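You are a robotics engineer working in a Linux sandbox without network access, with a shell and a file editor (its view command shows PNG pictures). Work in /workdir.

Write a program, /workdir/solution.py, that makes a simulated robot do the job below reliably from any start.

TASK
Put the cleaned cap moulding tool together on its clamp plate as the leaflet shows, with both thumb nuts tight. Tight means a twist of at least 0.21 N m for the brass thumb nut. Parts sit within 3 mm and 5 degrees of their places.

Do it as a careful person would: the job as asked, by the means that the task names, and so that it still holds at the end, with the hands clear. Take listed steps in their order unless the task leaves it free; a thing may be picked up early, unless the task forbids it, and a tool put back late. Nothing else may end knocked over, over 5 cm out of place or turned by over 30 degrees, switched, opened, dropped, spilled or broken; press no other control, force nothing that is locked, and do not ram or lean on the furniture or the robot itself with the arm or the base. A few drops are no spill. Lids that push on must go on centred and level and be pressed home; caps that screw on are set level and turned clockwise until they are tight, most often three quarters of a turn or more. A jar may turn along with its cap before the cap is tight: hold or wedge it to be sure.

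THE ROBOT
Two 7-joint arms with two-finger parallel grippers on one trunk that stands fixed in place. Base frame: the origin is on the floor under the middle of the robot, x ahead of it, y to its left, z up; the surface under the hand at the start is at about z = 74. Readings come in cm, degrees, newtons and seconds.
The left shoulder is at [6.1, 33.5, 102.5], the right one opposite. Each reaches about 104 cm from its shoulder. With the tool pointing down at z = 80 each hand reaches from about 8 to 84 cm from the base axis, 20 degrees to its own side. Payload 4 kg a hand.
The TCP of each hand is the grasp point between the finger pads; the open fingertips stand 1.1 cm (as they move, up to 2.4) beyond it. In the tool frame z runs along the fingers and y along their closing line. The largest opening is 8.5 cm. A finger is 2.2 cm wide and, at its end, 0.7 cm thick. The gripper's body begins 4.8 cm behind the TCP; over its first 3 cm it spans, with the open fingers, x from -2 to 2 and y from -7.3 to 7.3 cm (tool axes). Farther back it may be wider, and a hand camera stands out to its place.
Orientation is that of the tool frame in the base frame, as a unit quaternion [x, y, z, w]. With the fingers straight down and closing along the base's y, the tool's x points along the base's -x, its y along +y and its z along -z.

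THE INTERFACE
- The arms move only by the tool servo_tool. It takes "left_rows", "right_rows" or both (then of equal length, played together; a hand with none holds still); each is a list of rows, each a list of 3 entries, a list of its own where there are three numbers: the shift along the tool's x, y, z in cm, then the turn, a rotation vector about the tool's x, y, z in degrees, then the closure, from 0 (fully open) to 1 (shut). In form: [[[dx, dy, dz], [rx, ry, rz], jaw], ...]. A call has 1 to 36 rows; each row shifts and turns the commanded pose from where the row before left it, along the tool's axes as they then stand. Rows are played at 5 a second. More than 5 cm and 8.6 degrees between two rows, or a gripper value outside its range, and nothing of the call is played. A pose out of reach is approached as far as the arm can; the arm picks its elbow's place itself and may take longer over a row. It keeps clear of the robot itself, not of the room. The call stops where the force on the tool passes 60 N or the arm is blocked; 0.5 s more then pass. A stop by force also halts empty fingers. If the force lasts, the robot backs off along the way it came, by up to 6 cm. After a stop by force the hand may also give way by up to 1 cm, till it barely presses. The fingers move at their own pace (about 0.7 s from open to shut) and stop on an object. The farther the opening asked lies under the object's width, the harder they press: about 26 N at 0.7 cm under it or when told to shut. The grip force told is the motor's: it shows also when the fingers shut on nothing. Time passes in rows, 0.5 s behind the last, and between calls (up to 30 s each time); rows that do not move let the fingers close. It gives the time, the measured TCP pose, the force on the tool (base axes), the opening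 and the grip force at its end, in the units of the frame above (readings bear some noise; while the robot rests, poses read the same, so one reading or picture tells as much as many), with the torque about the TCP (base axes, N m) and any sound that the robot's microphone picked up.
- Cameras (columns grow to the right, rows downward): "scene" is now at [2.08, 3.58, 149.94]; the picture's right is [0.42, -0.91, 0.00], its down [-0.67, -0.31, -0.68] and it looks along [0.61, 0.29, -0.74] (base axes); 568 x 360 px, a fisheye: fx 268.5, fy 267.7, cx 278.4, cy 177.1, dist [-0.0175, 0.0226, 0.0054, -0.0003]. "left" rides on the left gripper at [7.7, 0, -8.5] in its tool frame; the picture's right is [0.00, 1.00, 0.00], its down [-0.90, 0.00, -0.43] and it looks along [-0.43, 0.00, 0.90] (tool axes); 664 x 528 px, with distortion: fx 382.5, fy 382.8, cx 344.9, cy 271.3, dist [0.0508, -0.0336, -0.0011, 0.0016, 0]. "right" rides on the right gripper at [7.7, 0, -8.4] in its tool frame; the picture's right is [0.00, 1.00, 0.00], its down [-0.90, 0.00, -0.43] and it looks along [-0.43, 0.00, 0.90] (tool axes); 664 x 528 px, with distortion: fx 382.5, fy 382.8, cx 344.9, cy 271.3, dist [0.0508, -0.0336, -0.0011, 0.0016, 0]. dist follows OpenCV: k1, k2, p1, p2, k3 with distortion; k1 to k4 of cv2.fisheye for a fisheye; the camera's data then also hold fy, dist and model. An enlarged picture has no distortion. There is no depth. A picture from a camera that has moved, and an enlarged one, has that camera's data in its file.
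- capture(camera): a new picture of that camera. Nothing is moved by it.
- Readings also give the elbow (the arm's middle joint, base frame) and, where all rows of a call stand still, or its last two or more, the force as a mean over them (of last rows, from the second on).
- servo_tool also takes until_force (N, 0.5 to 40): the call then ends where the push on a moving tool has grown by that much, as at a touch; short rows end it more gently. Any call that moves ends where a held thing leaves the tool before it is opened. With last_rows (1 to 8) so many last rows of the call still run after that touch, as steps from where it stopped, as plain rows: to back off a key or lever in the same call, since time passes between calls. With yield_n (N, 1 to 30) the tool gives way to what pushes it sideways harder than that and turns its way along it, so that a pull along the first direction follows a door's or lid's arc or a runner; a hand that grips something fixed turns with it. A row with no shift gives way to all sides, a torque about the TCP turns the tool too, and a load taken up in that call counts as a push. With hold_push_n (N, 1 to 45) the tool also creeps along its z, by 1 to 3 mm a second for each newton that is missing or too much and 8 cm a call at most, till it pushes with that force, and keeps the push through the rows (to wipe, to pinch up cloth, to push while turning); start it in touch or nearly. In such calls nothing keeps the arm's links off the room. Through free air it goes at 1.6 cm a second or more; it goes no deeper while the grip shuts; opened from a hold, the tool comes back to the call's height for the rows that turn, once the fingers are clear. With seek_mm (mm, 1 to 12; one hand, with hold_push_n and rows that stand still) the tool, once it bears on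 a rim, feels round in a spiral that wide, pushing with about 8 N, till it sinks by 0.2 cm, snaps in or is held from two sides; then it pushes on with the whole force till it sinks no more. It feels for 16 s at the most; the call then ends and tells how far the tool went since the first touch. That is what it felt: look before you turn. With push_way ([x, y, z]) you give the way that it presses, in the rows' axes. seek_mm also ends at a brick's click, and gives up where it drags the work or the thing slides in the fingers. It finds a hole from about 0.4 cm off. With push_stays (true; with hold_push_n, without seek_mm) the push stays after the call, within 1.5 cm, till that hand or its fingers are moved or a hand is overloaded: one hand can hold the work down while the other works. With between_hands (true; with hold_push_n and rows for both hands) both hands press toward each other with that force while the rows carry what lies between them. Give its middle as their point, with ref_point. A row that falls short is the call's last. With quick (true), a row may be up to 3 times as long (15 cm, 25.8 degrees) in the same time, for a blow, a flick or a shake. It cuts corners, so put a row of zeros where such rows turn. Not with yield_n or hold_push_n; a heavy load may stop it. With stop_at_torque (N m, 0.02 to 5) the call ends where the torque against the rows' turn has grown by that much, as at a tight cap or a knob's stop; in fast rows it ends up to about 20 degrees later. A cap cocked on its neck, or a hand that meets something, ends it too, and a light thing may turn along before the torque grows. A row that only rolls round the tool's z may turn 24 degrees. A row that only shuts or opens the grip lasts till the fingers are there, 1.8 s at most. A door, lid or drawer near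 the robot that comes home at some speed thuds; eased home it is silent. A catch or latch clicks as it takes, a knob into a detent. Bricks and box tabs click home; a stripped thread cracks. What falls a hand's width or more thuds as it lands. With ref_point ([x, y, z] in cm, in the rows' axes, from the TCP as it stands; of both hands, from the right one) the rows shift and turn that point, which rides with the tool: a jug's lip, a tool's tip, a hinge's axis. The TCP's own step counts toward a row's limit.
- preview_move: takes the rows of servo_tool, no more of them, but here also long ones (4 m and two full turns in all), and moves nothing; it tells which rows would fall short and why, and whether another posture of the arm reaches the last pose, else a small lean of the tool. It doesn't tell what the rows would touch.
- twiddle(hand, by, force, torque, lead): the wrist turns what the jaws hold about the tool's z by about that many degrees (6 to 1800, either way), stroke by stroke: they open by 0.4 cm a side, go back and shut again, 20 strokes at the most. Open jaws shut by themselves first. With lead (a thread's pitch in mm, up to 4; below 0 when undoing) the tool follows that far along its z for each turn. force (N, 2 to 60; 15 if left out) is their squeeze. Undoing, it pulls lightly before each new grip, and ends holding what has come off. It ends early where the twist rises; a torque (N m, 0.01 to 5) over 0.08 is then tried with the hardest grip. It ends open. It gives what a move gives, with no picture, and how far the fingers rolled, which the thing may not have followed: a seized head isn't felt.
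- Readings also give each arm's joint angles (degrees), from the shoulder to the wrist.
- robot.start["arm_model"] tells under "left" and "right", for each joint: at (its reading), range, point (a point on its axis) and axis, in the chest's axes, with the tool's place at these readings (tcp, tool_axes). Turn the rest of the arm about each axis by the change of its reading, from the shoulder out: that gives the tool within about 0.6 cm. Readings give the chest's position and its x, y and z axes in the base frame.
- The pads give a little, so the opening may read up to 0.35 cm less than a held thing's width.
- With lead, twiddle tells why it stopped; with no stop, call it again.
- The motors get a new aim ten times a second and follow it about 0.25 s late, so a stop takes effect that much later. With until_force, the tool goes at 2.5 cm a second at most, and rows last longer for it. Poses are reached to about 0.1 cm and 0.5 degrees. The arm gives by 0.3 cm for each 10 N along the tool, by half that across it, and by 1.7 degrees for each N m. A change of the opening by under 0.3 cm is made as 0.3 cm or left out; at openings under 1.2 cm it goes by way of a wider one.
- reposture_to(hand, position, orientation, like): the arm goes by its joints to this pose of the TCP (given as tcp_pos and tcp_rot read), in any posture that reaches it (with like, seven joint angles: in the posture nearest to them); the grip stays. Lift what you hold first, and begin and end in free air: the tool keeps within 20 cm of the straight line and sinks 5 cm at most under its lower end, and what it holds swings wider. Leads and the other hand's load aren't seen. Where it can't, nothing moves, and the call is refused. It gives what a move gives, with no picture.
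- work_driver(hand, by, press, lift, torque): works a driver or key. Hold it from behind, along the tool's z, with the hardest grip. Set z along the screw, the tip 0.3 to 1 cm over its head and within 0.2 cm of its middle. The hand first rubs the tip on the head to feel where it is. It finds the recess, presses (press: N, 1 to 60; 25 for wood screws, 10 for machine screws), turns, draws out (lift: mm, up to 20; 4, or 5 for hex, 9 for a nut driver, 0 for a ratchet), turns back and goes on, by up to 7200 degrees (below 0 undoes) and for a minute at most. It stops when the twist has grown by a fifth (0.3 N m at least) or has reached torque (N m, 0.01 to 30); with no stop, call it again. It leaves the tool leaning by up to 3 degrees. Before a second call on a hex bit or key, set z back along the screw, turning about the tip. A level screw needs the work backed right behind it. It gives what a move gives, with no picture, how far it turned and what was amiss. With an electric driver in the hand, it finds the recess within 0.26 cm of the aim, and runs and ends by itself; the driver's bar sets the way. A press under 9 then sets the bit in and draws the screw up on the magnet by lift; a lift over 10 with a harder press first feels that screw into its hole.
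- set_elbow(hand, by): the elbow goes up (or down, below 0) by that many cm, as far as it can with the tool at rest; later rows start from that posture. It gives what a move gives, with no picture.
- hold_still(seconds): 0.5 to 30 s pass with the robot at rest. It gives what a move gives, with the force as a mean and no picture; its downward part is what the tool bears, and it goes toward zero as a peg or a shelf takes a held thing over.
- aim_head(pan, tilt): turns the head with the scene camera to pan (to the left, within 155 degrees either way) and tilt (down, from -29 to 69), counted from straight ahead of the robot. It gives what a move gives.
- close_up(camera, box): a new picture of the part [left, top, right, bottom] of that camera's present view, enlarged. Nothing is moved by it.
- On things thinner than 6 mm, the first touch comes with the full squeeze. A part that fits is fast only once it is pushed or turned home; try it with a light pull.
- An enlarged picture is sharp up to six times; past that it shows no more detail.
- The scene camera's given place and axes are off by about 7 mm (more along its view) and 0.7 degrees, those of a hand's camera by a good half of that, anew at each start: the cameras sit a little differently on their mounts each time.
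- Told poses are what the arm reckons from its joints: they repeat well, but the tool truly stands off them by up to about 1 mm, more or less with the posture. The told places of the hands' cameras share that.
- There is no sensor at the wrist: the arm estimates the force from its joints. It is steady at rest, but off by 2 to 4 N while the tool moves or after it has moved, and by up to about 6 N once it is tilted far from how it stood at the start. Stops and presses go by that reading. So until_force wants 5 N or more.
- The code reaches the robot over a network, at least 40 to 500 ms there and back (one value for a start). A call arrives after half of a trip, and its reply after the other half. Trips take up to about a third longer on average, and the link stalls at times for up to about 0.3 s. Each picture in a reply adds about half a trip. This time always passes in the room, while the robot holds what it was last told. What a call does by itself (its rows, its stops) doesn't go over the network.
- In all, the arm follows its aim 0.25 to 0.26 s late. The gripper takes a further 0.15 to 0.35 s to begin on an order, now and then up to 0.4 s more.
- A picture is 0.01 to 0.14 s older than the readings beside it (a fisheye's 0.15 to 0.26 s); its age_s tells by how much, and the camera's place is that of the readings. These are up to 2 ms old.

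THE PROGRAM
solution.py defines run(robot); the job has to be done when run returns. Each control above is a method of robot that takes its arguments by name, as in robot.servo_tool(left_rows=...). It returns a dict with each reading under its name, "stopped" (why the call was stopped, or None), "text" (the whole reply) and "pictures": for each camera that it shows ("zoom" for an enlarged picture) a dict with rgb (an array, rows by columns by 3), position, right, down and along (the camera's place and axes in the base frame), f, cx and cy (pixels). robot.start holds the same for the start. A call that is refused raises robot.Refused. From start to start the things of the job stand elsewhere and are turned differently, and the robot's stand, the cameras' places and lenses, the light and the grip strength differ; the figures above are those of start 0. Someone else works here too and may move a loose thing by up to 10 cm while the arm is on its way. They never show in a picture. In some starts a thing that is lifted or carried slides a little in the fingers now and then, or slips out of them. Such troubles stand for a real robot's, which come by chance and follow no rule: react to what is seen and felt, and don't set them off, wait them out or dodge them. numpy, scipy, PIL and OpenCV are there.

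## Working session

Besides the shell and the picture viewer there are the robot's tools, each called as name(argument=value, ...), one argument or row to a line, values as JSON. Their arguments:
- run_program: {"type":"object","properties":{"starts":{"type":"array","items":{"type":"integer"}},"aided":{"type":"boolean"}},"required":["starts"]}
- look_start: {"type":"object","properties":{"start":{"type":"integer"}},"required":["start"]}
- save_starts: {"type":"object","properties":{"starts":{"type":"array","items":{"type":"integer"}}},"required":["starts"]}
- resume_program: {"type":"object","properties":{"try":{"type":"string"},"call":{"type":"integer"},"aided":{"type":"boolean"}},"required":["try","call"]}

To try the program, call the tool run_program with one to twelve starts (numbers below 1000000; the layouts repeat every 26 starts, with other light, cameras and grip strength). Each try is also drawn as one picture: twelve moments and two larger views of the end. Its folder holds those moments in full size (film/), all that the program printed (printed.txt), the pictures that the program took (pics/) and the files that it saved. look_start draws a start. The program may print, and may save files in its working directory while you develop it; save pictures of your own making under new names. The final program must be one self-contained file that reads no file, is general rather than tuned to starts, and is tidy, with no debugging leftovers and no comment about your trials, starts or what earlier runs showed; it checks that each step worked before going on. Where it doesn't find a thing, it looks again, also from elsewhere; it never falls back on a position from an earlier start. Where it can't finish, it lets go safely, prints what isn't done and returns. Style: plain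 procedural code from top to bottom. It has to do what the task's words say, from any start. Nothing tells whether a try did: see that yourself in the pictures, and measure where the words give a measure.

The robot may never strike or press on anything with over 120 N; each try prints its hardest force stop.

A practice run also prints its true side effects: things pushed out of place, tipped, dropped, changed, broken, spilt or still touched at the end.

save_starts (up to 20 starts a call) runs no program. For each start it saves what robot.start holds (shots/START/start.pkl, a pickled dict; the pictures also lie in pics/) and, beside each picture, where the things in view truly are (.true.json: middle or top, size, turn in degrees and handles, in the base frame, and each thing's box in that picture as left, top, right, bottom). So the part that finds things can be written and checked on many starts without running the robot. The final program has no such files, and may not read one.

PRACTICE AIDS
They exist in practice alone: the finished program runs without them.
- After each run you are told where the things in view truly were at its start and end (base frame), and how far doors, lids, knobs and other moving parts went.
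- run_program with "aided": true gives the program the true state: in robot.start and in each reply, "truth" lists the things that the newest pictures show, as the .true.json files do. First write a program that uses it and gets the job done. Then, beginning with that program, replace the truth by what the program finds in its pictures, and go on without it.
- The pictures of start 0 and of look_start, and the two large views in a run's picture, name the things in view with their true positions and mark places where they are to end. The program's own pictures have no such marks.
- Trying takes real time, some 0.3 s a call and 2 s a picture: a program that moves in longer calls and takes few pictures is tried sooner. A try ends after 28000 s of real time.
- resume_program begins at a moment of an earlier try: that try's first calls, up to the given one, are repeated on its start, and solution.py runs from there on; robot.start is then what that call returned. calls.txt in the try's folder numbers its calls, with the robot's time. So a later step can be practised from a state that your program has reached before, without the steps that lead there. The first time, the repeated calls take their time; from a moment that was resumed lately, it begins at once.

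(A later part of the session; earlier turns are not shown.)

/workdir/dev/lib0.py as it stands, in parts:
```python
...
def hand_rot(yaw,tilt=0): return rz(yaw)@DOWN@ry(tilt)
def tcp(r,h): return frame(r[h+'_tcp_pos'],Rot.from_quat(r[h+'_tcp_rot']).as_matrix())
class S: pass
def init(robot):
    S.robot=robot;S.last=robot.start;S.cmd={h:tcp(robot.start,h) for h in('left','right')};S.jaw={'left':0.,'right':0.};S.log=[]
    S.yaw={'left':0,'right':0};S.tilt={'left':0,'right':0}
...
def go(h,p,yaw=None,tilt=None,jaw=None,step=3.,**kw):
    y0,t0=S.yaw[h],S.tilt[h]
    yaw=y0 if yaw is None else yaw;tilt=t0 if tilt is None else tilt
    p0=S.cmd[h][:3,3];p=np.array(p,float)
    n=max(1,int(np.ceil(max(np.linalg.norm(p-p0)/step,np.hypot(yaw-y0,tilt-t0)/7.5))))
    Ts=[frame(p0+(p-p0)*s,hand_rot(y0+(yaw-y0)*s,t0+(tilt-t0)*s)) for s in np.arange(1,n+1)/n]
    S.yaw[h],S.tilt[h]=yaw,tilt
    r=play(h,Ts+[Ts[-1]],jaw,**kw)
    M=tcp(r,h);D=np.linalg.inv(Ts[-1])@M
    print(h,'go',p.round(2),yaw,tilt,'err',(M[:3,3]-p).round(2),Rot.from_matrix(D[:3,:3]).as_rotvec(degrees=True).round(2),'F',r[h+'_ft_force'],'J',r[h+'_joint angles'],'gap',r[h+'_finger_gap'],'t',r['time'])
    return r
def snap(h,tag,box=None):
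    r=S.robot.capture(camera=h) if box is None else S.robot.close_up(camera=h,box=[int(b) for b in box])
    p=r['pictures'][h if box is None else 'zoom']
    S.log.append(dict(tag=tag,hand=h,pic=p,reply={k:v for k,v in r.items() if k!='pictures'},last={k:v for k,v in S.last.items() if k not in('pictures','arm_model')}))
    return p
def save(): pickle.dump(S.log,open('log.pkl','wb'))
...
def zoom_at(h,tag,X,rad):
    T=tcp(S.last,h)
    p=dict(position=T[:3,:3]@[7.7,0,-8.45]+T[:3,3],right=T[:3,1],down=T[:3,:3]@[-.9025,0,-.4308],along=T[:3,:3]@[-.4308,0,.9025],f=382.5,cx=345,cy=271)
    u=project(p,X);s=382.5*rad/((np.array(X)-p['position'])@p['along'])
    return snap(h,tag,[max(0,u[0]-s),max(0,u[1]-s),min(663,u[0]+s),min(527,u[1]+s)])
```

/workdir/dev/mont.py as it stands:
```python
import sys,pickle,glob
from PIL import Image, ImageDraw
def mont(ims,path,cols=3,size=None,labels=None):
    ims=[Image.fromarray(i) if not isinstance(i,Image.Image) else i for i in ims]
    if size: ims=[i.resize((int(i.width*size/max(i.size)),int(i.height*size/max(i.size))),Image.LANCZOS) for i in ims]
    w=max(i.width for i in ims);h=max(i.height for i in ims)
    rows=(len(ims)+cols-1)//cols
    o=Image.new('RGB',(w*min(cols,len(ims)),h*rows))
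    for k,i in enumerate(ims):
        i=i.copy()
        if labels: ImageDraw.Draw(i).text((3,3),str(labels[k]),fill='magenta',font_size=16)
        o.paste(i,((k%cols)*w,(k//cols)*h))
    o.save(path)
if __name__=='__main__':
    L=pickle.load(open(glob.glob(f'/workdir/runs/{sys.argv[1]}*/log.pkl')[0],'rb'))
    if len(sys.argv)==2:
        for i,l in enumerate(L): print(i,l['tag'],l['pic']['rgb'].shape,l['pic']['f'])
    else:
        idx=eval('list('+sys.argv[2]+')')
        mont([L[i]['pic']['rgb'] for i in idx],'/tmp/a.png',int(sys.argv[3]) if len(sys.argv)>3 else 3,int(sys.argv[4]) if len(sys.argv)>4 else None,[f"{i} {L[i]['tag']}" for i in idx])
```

View /tmp/a.png

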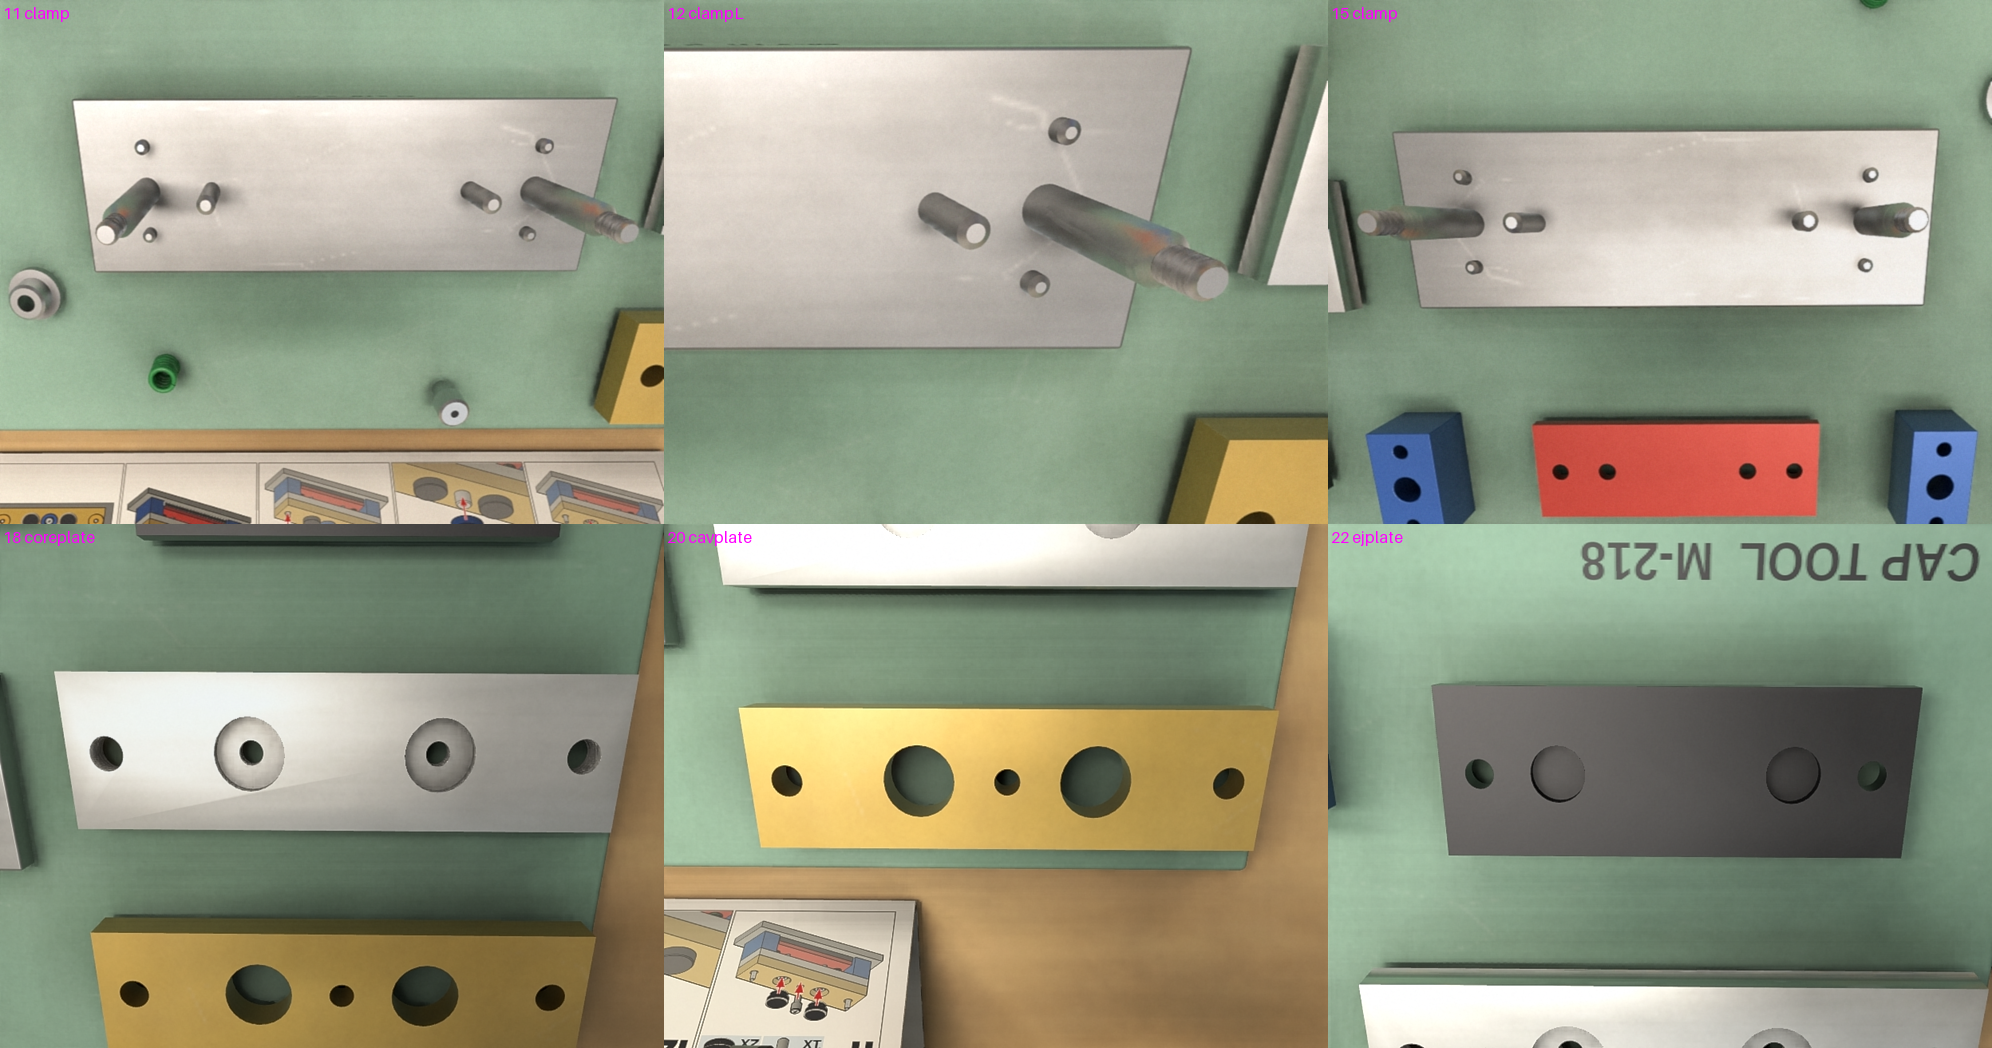

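```bash
cd /workdir/dev; python3 - <<'EOF'
s=open('lib0.py').read()
s=s.replace("""    M=tcp(r,h);D=np.linalg.inv(Ts[-1])@M
""","""    M=tcp(r,h);D=np.linalg.inv(Ts[-1])@M
    if np.linalg.norm(D[:3,3])>.4 or Rot.from_matrix(D[:3,:3]).magnitude()>.02: S.cmd[h]=M
""")
s=s.replace("    return snap(h,tag,[max","    if not(0<u[0]<663 and 0<u[1]<527): print('out',tag,u);return\n    return snap(h,tag,[max")
open('lib0.py','w').write(s)
EOF
cat > e2.py <<'EOF'
def run(robot):
    init(robot)
    go('left',[45,35,105],0,0)
    h='right'
    go(h,[56,-20,100],0,-30)
    go(h,[56,-20,86],0,-45); snap(h,'a')
    for n,X,rad in (('cav',[55.7,-18.2,76.2],2.6),('ring',[60.4,-25.3,75.7],2.3),('strip',[65.2,-26.2,75.6],2.),('core',[69.8,-22.1,76.2],2.),('spring',[71.2,-25.8,76.3],1.8),('pin',[74,-19.9,78.4],4.)):
        zoom_at(h,n,X,rad)
    go(h,[44,-18,84],0,-50); snap(h,'b')
    for n,X,rad in (('cav',[55.7,-18.2,76.2],2.6),('nut',[50.7,-16.2,75.7],2.3),('riser',[52.2,-9.8,77.2],4)):
        zoom_at(h,n,X,rad)
    go(h,[56,-6,86],0,-45); snap(h,'c')
    zoom_at(h,'pillar',[63,-6,81],6.5);zoom_at(h,'ptop',[63,-6,84.5],2.5);zoom_at(h,'pfoot',[63,-5,78],3.2);zoom_at(h,'spring',[73.5,-6,76.3],1.8)
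    go(h,[56,5,86],0,-45); snap(h,'d');zoom_at(h,'sprue',[75.5,9,77],2.5)
    go(h,[56,5,100],0,-45)
    go(h,[71,5,90],0,-30); snap(h,'e');zoom_at(h,'sprue',[75.5,9,77],2.5)
    go(h,[56,-10,100],0,-30)
    # gripper seen from the other hand
    go(h,[45,-12,100],0,0)
    go('left',[45,16,104],-0,-0)
    go('left',[45,16,104],90,0)
    go('left',[45,16,104],180,0)
    go('left',[45,16,104],270,0)
    go('left',[45,8,106],270,-60)
    snap('left','grip_side')
    go(h,[45,-12,100],-90,0); snap('left','grip_front0')
    for j in (.35,.6,.8,1.):
        go(h,[45,-12,100],-90,0,jaw=j); robot.hold_still(seconds=1); snap('left','grip_front%g'%j); snap('right','own%g'%j)
    go(h,[45,-12,100],0,0); snap('left','grip_side')
    for k in range(6):
        go(h,[45+(k%2)*.05,-12,100],0,0)
    save()
EOF
cat lib0.py e2.py > ../solution.py
```

```text
(no output)
```

run_program(
  starts=[0],
)

```text
start 0: the program ran to its end; ended at 86 s after 62 calls; force stops 0; side effects: none; picture: runs/005_start0/film.png
truly, at the start (base frame, cm): ejector plate middle [53.7, 28.5, 76.5], turned -90.0 degrees; retainer plate middle [52.2, 3.0, 76.4], turned -90.0 degrees; core plate middle [63.2, 28.5, 76.8], turned -90.0 degrees; cavity plate middle [73.0, 28.5, 77.0], turned -90.0 degrees; riser block middle [52.2, 15.8, 77.2], turned -90.0 degrees; ejector pin middle [74.0, -19.9, 78.4], turned -90.0 degrees; return spring middle [73.5, -6.0, 76.3], turned -150.0 degrees; core insert middle [69.3, -12.4, 76.2], turned -26.0 degrees; stripper ring middle [65.2, -26.2, 75.6], turned -91.0 degrees; cavity insert middle [55.7, -18.2, 76.2], turned 0.0 degrees; riser block middle [52.2, -9.8, 77.2], turned -90.0 degrees; ejector pin middle [74.0, -30.7, 78.4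], turned -90.0 degrees; return spring middle [71.2, -25.8, 76.3], turned 161.0 degrees; core insert middle [69.8, -22.1, 76.2], turned 2.0 degrees; stripper ring middle [77.6, -24.0, 75.6], turned 26.0 degrees; cavity insert middle [82.4, -33.7, 75.0], turned -33.0 degrees
truly, at the end (base frame, cm): ejector plate middle [53.7, 28.5, 76.5], turned -90.0 degrees; retainer plate middle [52.2, 3.0, 76.4], turned -90.0 degrees; core plate middle [63.2, 28.5, 76.8], turned -90.0 degrees; cavity plate middle [73.0, 28.5, 77.0], turned -90.0 degrees; riser block middle [52.2, 15.8, 77.2], turned -90.0 degrees; ejector pin middle [74.0, -19.9, 78.4], turned -90.0 degrees; core insert middle [69.3, -12.4, 76.2], turned -26.0 degrees; stripper ring middle [65.2, -26.2, 75.6], turned -91.0 degrees; cavity insert middle [55.7, -18.2, 76.2], turned 0.0 degrees; riser block middle [52.2, -9.8, 77.2], turned -90.0 degrees; ejector pin middle [74.0, -30.7, 78.4], turned -90.0 degrees; return spring middle [71.2, -25.8, 76.3], turned 161.0 degrees; core insert middle [69.8, -22.1, 76.2], turned 2.0 degrees; stripper ring middle [77.6, -24.0, 75.6], turned 26.0 degrees; cavity insert middle [82.4, -33.7, 75.0], turned -33.0 degrees; sprue bush middle [74.9, 9.4, 76.8], turned -13.0 degrees
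rr [-0.02 -0.01  0.06] [ 0.08  0.24 -0.  ] F [-0.7, -0.5, -0.5] J [9.8, 17.7, -18.5, 87.3, 5.6, 75.7, 61.2] gap 8.52 t 40.2
left go [ 45.  16. 104.] 180 0 err [ 0.02 -0.04  0.02] [-0.   -0.11 -0.  ] F [0.2, -0.9, -1.6] J [21.3, 16.9, -2.8, 87.4, 0.8, 75.8, -24.2] gap 8.52 t 43.7
left go [ 45.  16. 104.] 270 0 err [-0.06 -0.05  0.06] [-0.16  0.   -0.08] F [0.3, -0.4, -0.9] J [32.6, 16.4, 12.3, 88.2, -3.5, 75.5, -110.0] gap 8.52 t 47.2
left go [ 45.   8. 106.] 270 -60 err [-0.06  0.    0.08] [-0.1  -0.05  0.15] F [-1.3, -0.5, 1.1] J [1.6, 20.7, 5.8, 109.6, -65.9, 74.9, -51.8] gap 8.52 t 49.8
right go [ 45. -12. 100.] -90 0 err [ 0.02 -0.08  0.04] [ 0.   -0.16  0.08] F [-0.1, 0.7, -0.4] J [-11.4, 35.9, -67.3, 88.2, 33.5, 78.6, 31.2] gap 8.52 t 53.9
right go [ 45. -12. 100.] -90 0 err [ 0.01 -0.08  0.02] [ 0.   -0.16  0.  ] F [-0.1, 0.8, -0.4] J [-11.4, 35.9, -67.3, 88.2, 33.5, 78.6, 31.2] gap 5.52 t 56.3
right go [ 45. -12. 100.] -90 0 err [ 0.01 -0.08  0.02] [ 0.   -0.16  0.  ] F [-0.1, 0.8, -0.4] J [-11.4, 35.9, -67.3, 88.2, 33.5, 78.6, 31.2] gap 3.4 t 61.0
right go [ 45. -12. 100.] -90 0 err [ 0.01 -0.08  0.02] [ 0.   -0.16  0.  ] F [-0.1, 0.8, -0.3] J [-11.4, 35.9, -67.3, 88.2, 33.5, 78.6, 31.2] gap 1.72 t 65.7
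right go [ 45. -12. 100.] -90 0 err [ 0.01 -0.08  0.02] [ 0.   -0.16  0.  ] F [-0.1, 0.8, -0.3] J [-11.4, 35.9, -67.3, 88.2, 33.5, 78.6, 31.2] gap 0.0 t 70.7
right go [ 45. -12. 100.] 0 0 err [ 0.   -0.04  0.03] [ 0.11 -0.23  0.23] F [1.8, 1.0, -1.7] J [-14.8, 49.7, -89.2, 88.2, 49.8, 90.5, 106.5] gap 0.0 t 77.2
right go [ 45. -12. 100.] 0 0 err [ 0.01 -0.04  0.04] [ 0.11 -0.23  0.34] F [1.9, 1.0, -1.7] J [-14.8, 49.6, -89.2, 88.2, 49.8, 90.5, 106.5] gap 0.0 t 79.0
right go [ 45.05 -12.   100.  ] 0 0 err [-0.04 -0.04  0.04] [ 0.11 -0.23  0.34] F [1.8, 1.0, -1.7] J [-14.8, 49.6, -89.2, 88.2, 49.8, 90.5, 106.5] gap 0.0 t 80.3
right go [ 45. -12. 100.] 0 0 err [ 0.01 -0.04  0.04] [ 0.11 -0.23  0.34] F [1.9, 1.0, -1.7] J [-14.8, 49.6, -89.2, 88.2, 49.8, 90.5, 106.5] gap 0.0 t 81.6
right go [ 45.05 -12.   100.  ] 0 0 err [-0.04 -0.04  0.04] [ 0.11 -0.23  0.34] F [1.8, 1.0, -1.7] J [-14.8, 49.6, -89.2, 88.2, 49.8, 90.5, 106.5] gap 0.0 t 82.8
right go [ 45. -12. 100.] 0 0 err [ 0.   -0.04  0.04] [ 0.11 -0.23  0.34] F [1.8, 1.0, -1.7] J [-14.8, 49.6, -89.2, 88.2, 49.8, 90.5, 106.5] gap 0.0 t 84.1
right go [ 45.05 -12.   100.  ] 0 0 err [-0.04 -0.04  0.04] [ 0.11 -0.23  0.34] F [1.9, 1.0, -1.7] J [-14.8, 49.6, -89.2, 88.2, 49.8, 90.5, 106.5] gap 0.0 t 85.5
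```

```bash
cd /workdir/dev; python3 mont.py 005
```

```text
0 a (528, 664, 3) 382.5
1 cav (524, 664, 3) 1430.6
2 ring (524, 664, 3) 2149.6
3 strip (524, 664, 3) 3047.5
4 core (524, 664, 3) 3577.4
5 spring (524, 664, 3) 4179.8
6 pin (524, 664, 3) 1986.4
7 b (528, 664, 3) 382.5
8 cav (524, 664, 3) 2117.5
9 nut (524, 664, 3) 1873.6
10 riser (524, 664, 3) 1149.8
11 c (528, 664, 3) 382.5
12 pillar (524, 664, 3) 777.6
13 ptop (524, 664, 3) 1901.7
14 pfoot (524, 664, 3) 1661.5
15 spring (524, 664, 3) 4450.2
16 d (528, 664, 3) 382.5
17 sprue (524, 664, 3) 3395.7
18 e (528, 664, 3) 382.5
19 sprue (524, 664, 3) 2295.1
20 grip_side (528, 664, 3) 382.5
21 grip_front0 (528, 664, 3) 382.5
22 grip_front0.35 (528, 664, 3) 382.5
23 own0.35 (528, 664, 3) 382.5
24 grip_front0.6 (528, 664, 3) 382.5
25 own0.6 (528, 664, 3) 382.5
26 grip_front0.8 (528, 664, 3) 382.5
27 own0.8 (528, 664, 3) 382.5
28 grip_front1 (528, 664, 3) 382.5
29 own1 (528, 664, 3) 382.5
30 grip_side (528, 664, 3) 382.5
```

```bash
cd /workdir/dev; python3 mont.py 005 "[3,4,5,6,8,9,13,14,17,12,10,2]" 4 480; head -12 ../runs/005*/printed.txt
```

```text
left go [ 45.  35. 105.] 0 0 err [ 0.02  0.   -0.01] [ 0.11  0.   -0.11] F [0.2, -1.2, 0.8] J [-27.5, 14.3, -31.2, 91.6, 7.5, 76.3, 175.2] gap 8.52 t 2.4
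right go [ 56. -20. 100.] 0 -30 err [0.   0.   0.01] [ 0.05  0.34 -0.25] F [0.7, -0.5, -0.9] J [-16.1, 20.6, -48.1, 106.2, 46.0, 40.5, 122.8] gap 8.52 t 4.3
right go [ 56. -20.  86.] 0 -45 err [0.02 0.01 0.06] [ 0.21 -0.03 -0.09] F [0.1, 1.0, -1.3] J [-2.1, 38.6, -37.1, 130.9, 127.3, 47.0, 38.6] gap 8.52 t 7.1
right go [ 44. -18.  84.] 0 -50 err [ 3.6  -0.61  0.61] [0.   1.59 0.  ] F [0.3, 1.8, -2.6] J [-1.7, 55.2, -59.4, 145.0, 124.0, 84.1, 30.8] gap 8.52 t 13.2
right go [56. -6. 86.] 0 -45 err [ 0.01 -0.01  0.  ] [0.24 0.08 0.27] F [0.1, 0.4, -2.5] J [5.8, 55.7, -60.5, 115.5, 111.0, 72.7, 53.6] gap 8.52 t 17.9
right go [56.  5. 86.] 0 -45 err [ 0.07  0.   -0.03] [0.24 0.08 0.27] F [0.5, 0.4, -1.7] J [20.0, 60.6, -59.3, 99.0, 105.9, 76.7, 59.0] gap 8.52 t 22.8
right go [ 56.   5. 100.] 0 -45 err [ 0.11 -0.05  0.  ] [ 0.09 -0.03  0.21] F [-2.1, 0.5, -3.0] J [16.4, 48.7, -68.4, 91.5, 92.7, 80.1, 75.6] gap 8.52 t 26.0
right go [71.  5. 90.] 0 -30 err [ 0.09 -0.12  0.01] [ 0.17 -0.13  0.19] F [-2.6, 0.0, -1.6] J [15.0, 67.2, -67.1, 57.9, 87.3, 73.7, 107.6] gap 8.52 t 28.5
right go [ 56. -10. 100.] 0 -30 err [-0.02 -0.09 -0.04] [ 0.17 -0.16  0.19] F [-0.1, 0.1, -2.4] J [-12.2, 45.0, -81.7, 98.4, 76.4, 73.9, 94.4] gap 8.52 t 32.4
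right go [ 45. -12. 100.] 0 0 err [ 0.   -0.05  0.02] [-0.34 -0.23  0.11] F [0.4, 1.0, -1.1] J [-15.2, 49.8, -89.6, 88.5, 50.0, 90.3, 106.5] gap 8.52 t 34.2
left go [ 45.  16. 104.] 0 0 err [ 0.03 -0.02  0.02] [-0.11  0.   -0.11] F [0.0, -0.3, -0.2] J [-2.0, 20.6, -36.2, 86.7, 12.3, 76.9, 144.6] gap 8.52 t 36.7
left go [ 45.  16. 104.] 90 0 err [-0.02 -0.01  0.06] [ 0.08  0.24 -0.  ] F [-0.7, -0.5, -0.5] J [9.8, 17.7, -18.5, 87.3, 5.6, 75.7, 61.2] gap 8.52 t 40.2
```

View /tmp/a.png

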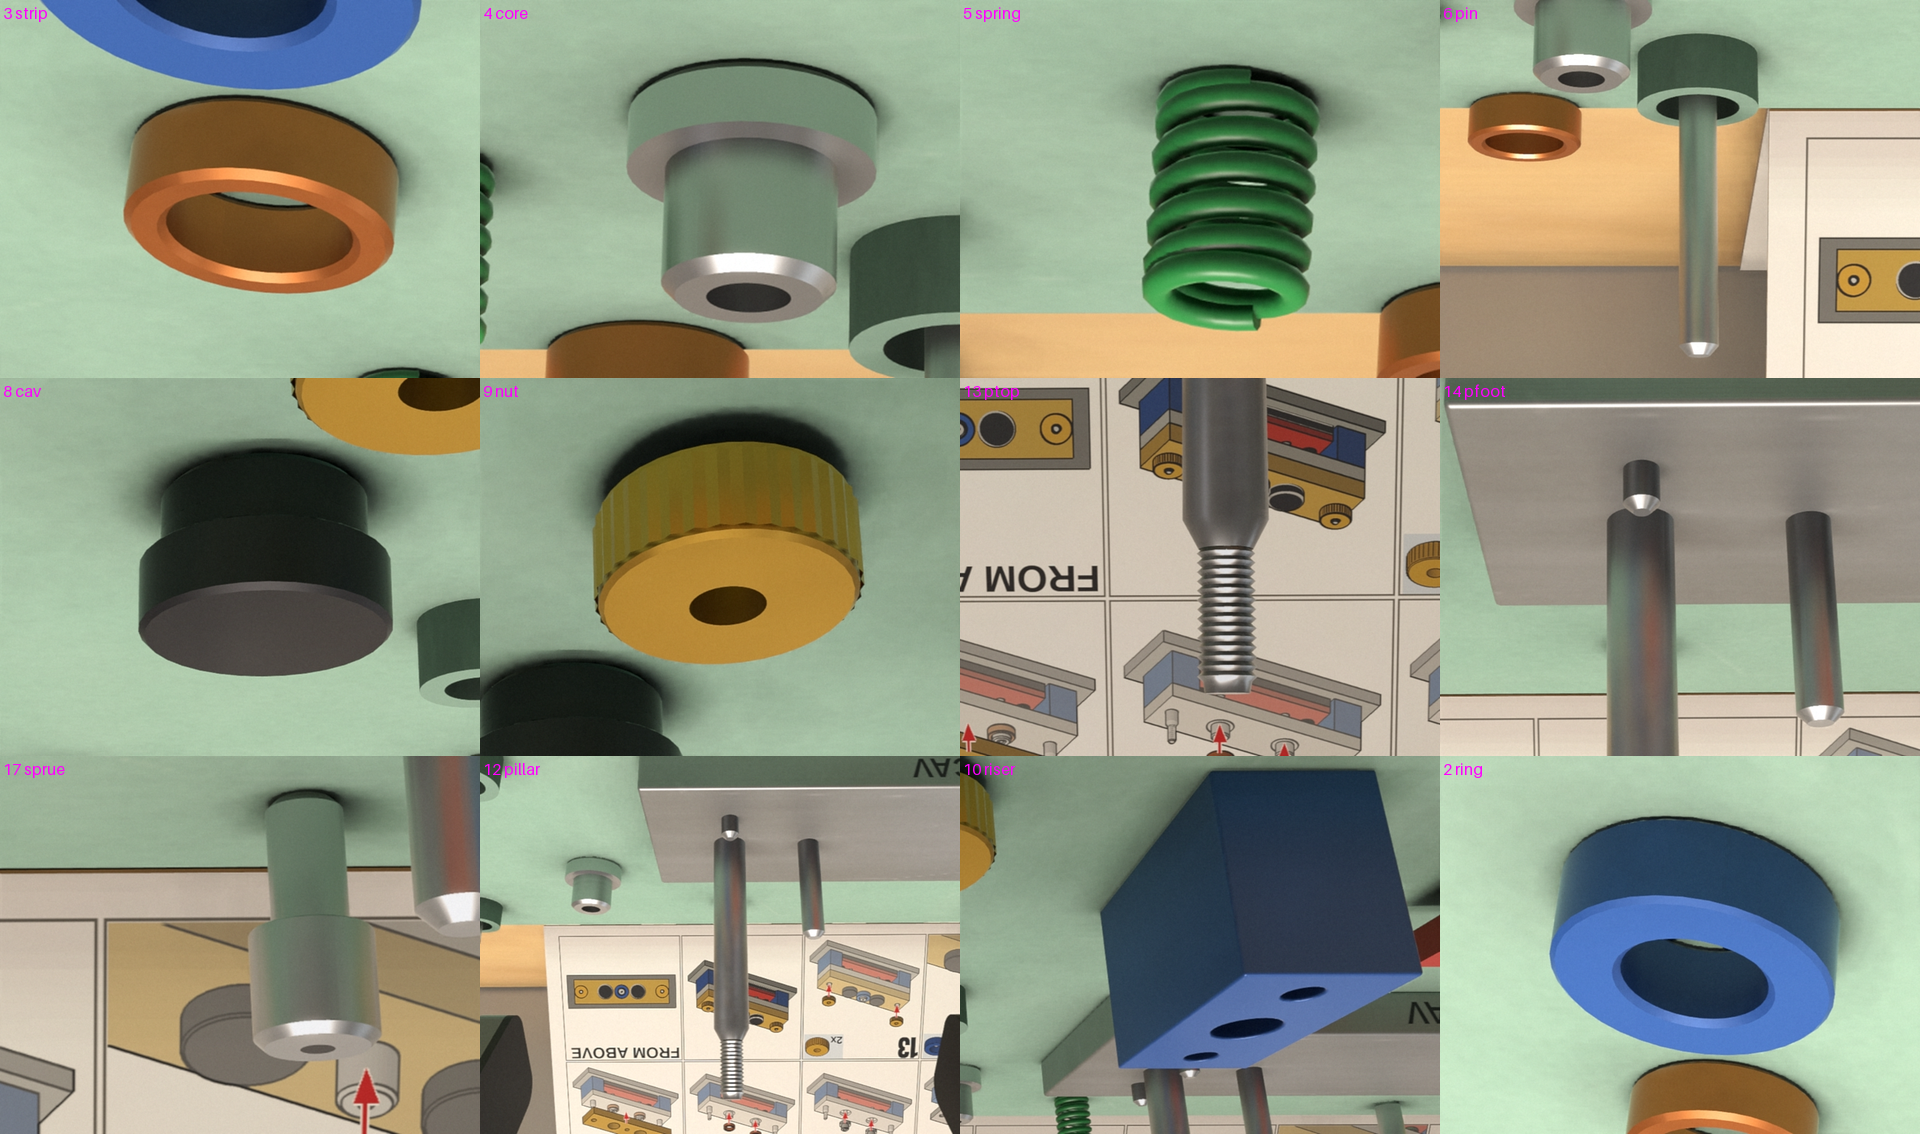

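```bash
cd /workdir/dev; python3 - <<'EOF'
import pickle,numpy as np,cv2
from mont import mont
L=pickle.load(open('/workdir/runs/005_start0/log.pkl','rb'))
ims=[np.ascontiguousarray(L[i]['pic']['rgb'][::-1,::-1]) for i in (20,21,24,28,25,29)]
mont(ims,'/tmp/a.png',3)
EOF
```

```text
(no output)
```

View /tmp/a.png

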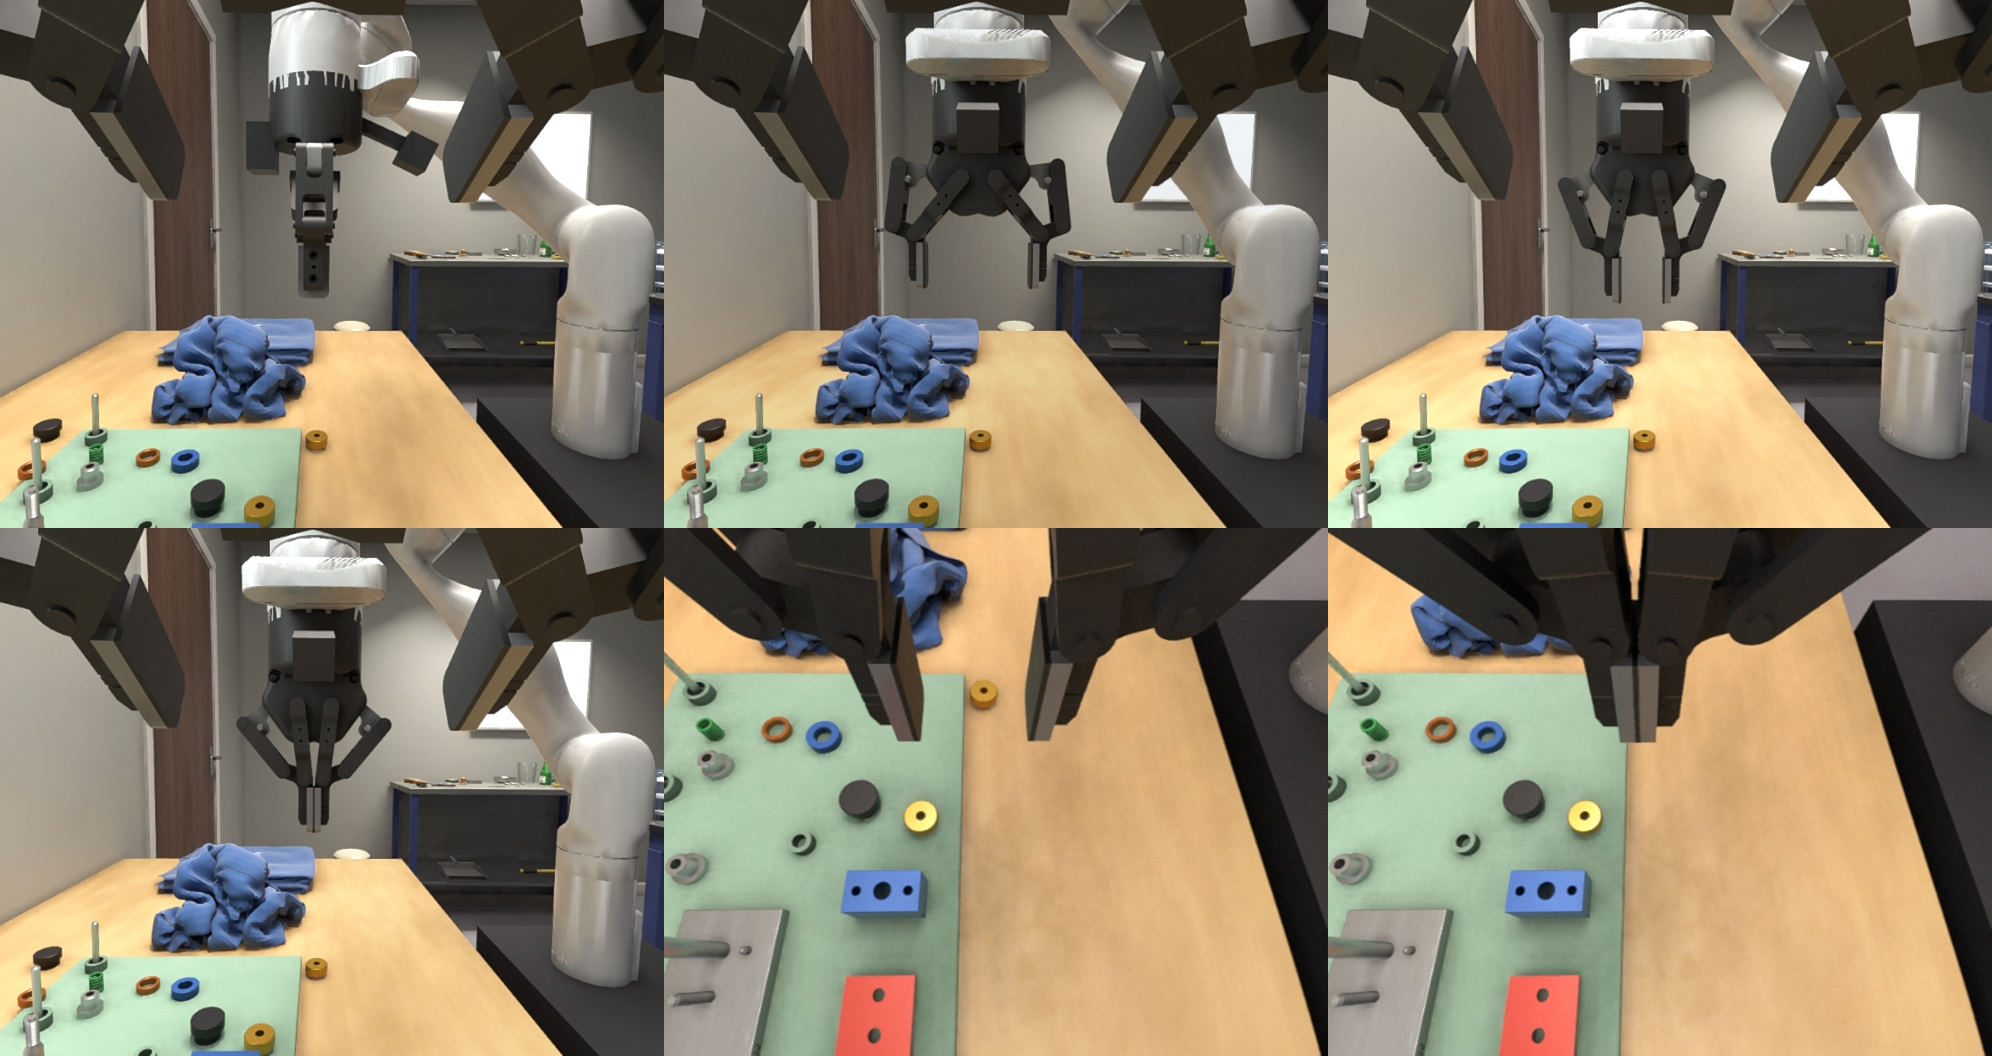

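```bash
cd /workdir/dev; cat > geo.py <<'EOF'
import pickle,numpy as np,cv2,glob
from lib0 import *
def load(n): return pickle.load(open(glob.glob(f'/workdir/runs/{n}*/log.pkl')[0],'rb'))
def ray(p,u,v):
    if 'dist' in p:
        K=np.array([[p['f'],0,p['cx']],[0,p['fy'],p['cy']],[0,0,1]])
        x,y=cv2.undistortPoints(np.array([[[u,v]]],float),K,np.array(p['dist'],float))[0,0]
    else: x,y=(u-p['cx'])/p['f'],(v-p['cy'])/p['f']
    return p['along']+x*p['right']+y*p['down']
def onplane(p,u,v,n,d):
    r=ray(p,u,v);n=np.array(n,float)
    return p['position']+r*(d-n@p['position'])/(n@r)
EOF
python3 - <<'EOF'
from geo import *
L=load('005')
def tool(i,pts,off=0):
    p=L[i]['pic'];T=tcp(L[i]['last'],'right')
    for n,(u,v) in pts.items():
        X=onplane(p,663-u,527-v,[0,1,0],-12+off)
        print('  ',n,(np.linalg.inv(T)@np.r_[X,1])[:3].round(2))
print('side');tool(20,dict(cam_low=(419,175),cam_out=(438,146),cam_in=(392,160),cam_top=(411,131),box_l=(246,172),box_lt=(246,122),body_l=(270,110),body_r=(362,110),white_r=(419,80),white_b=(400,113),bodybot=(300,152)))
tool(20,dict(tip_l=(298,297),tip_r=(329,297),link_l=(290,185),link_r=(339,185)),4.5)
for i,o,pts in((21,(664,0),dict(tip_in=(928,288),tip_out=(918,288),back=(909,281),backtop=(909,245),knee=(887,232),out=(885,222),top=(893,160),palm=(975,215),tipR=(1029,288))),
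  (24,(1328,0),dict(tip_in=(1622,302),tip_out=(1613,302),back=(1605,295),backtop=(1603,258),knee=(1583,245),out=(1558,185),tipR=(1662,302))),
  (28,(0,528),dict(tip=(314,831),tip_out=(306,831),back=(298,824),backtop=(296,787),knee=(275,775),out=(237,722),camL=(293,680),camR=(335,680)))):
    print('front',i);tool(i,{k:(v[0]-o[0],v[1]-o[1]) for k,v in pts.items()},1.1)
EOF
```

```text
side
   cam_low [ 8.1   0.08 -7.56]
   cam_out [ 9.54  0.09 -9.81]
   cam_in [ 5.92  0.09 -8.74]
   cam_top [  7.38   0.1  -10.98]
   box_l [-5.73  0.11 -7.78]
   box_lt [ -5.66   0.13 -11.65]
   body_l [ -3.76   0.13 -12.57]
   body_r [  3.49   0.12 -12.59]
   white_r [  7.9    0.12 -14.84]
   white_b [  6.48   0.11 -12.36]
   bodybot [-1.42  0.11 -9.36]
   tip_l [-1.37  4.54  1.51]
   tip_r [0.81 4.54 1.51]
   link_l [-1.89  4.59 -6.27]
   link_r [ 1.47  4.58 -6.28]
front 21
   tip_in [1.19 4.22 1.4 ]
   tip_out [1.19 5.   1.39]
   back [1.19 5.7  0.83]
   backtop [ 1.18  5.65 -2.01]
   knee [ 1.18  7.34 -3.03]
   out [ 1.18  7.48 -3.81]
   top [ 1.17  6.74 -8.54]
   palm [ 1.17  0.47 -4.34]
   tipR [ 1.18 -3.78  1.42]
front 24
   tip_in [1.19 1.86 2.51]
   tip_out [1.19 2.58 2.5 ]
   back [1.19 3.21 1.94]
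   backtop [ 1.18  3.33 -1.  ]
   knee [ 1.17  4.89 -2.03]
   out [ 1.16  6.73 -6.67]
   tipR [ 1.19 -1.31  2.52]
front 28
   tip [1.19 0.28 2.59]
   tip_out [1.19 0.91 2.59]
   back [1.19 1.55 2.03]
   backtop [ 1.18  1.68 -0.92]
   knee [ 1.17  3.33 -1.87]
   out [ 1.16  6.21 -5.98]
   camL [ 1.15  1.85 -9.17]
   camR [ 1.15 -1.38 -9.16]
```

```bash
cd /workdir/dev; cat >> lib0.py <<'EOF'
CAM=np.array([7.7,0,-8.45])
def look(h,X,yaw,tilt,d,a=15,jaw=None):
    """a: ray angle from tool z towards -x"""
    R=hand_rot(yaw,tilt)
    p=np.array(X,float)-R@(CAM+d*np.array([-np.sin(np.radians(a)),0,np.cos(np.radians(a))]))
    return go(h,p,yaw,tilt,jaw,step=4)
EOF
cat > e3.py <<'EOF'
def run(robot):
    init(robot)
    X=[t['centre'] for t in robot.start['truth']['things'] if t['name']=='retainer plate'][0] if isinstance(robot.start['truth'],dict) else [t['centre'] for t in robot.start['truth'] if t['name']=='retainer plate'][0]
    X=np.array(X)+[0,0,.4]
    print(X)
    go('left',[45,35,105],30,0)
    for h,s in (('right',-1),('left',1)):
        go(h,[42,s*22,98],0,0);snap(h,'fopen');snap(h,'fopenz',[130,290,560,527])
        go(h,[42,s*22,98],0,0,jaw=1);robot.hold_still(seconds=.8);snap(h,'fshut',[270,270,420,420])
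        for yaw,tilt,d,a in ((0,0,25,15),(0,-28,25,15),(60,-15,25,15),(90,0,25,15),(90,25,25,15),(180,25,25,15),(180,0,25,15),(270,0,25,15),(270,-25,25,15)):
            look(h,X,s*yaw,tilt,d,a);zoom_at(h,'cal',X,7.5)
        go(h,[45,s*10,105],s*180,0)
        go(h,[45,s*35,105],s*30,0)
    save()
EOF
cat lib0.py e3.py > ../solution.py
```

```text
(no output)
```

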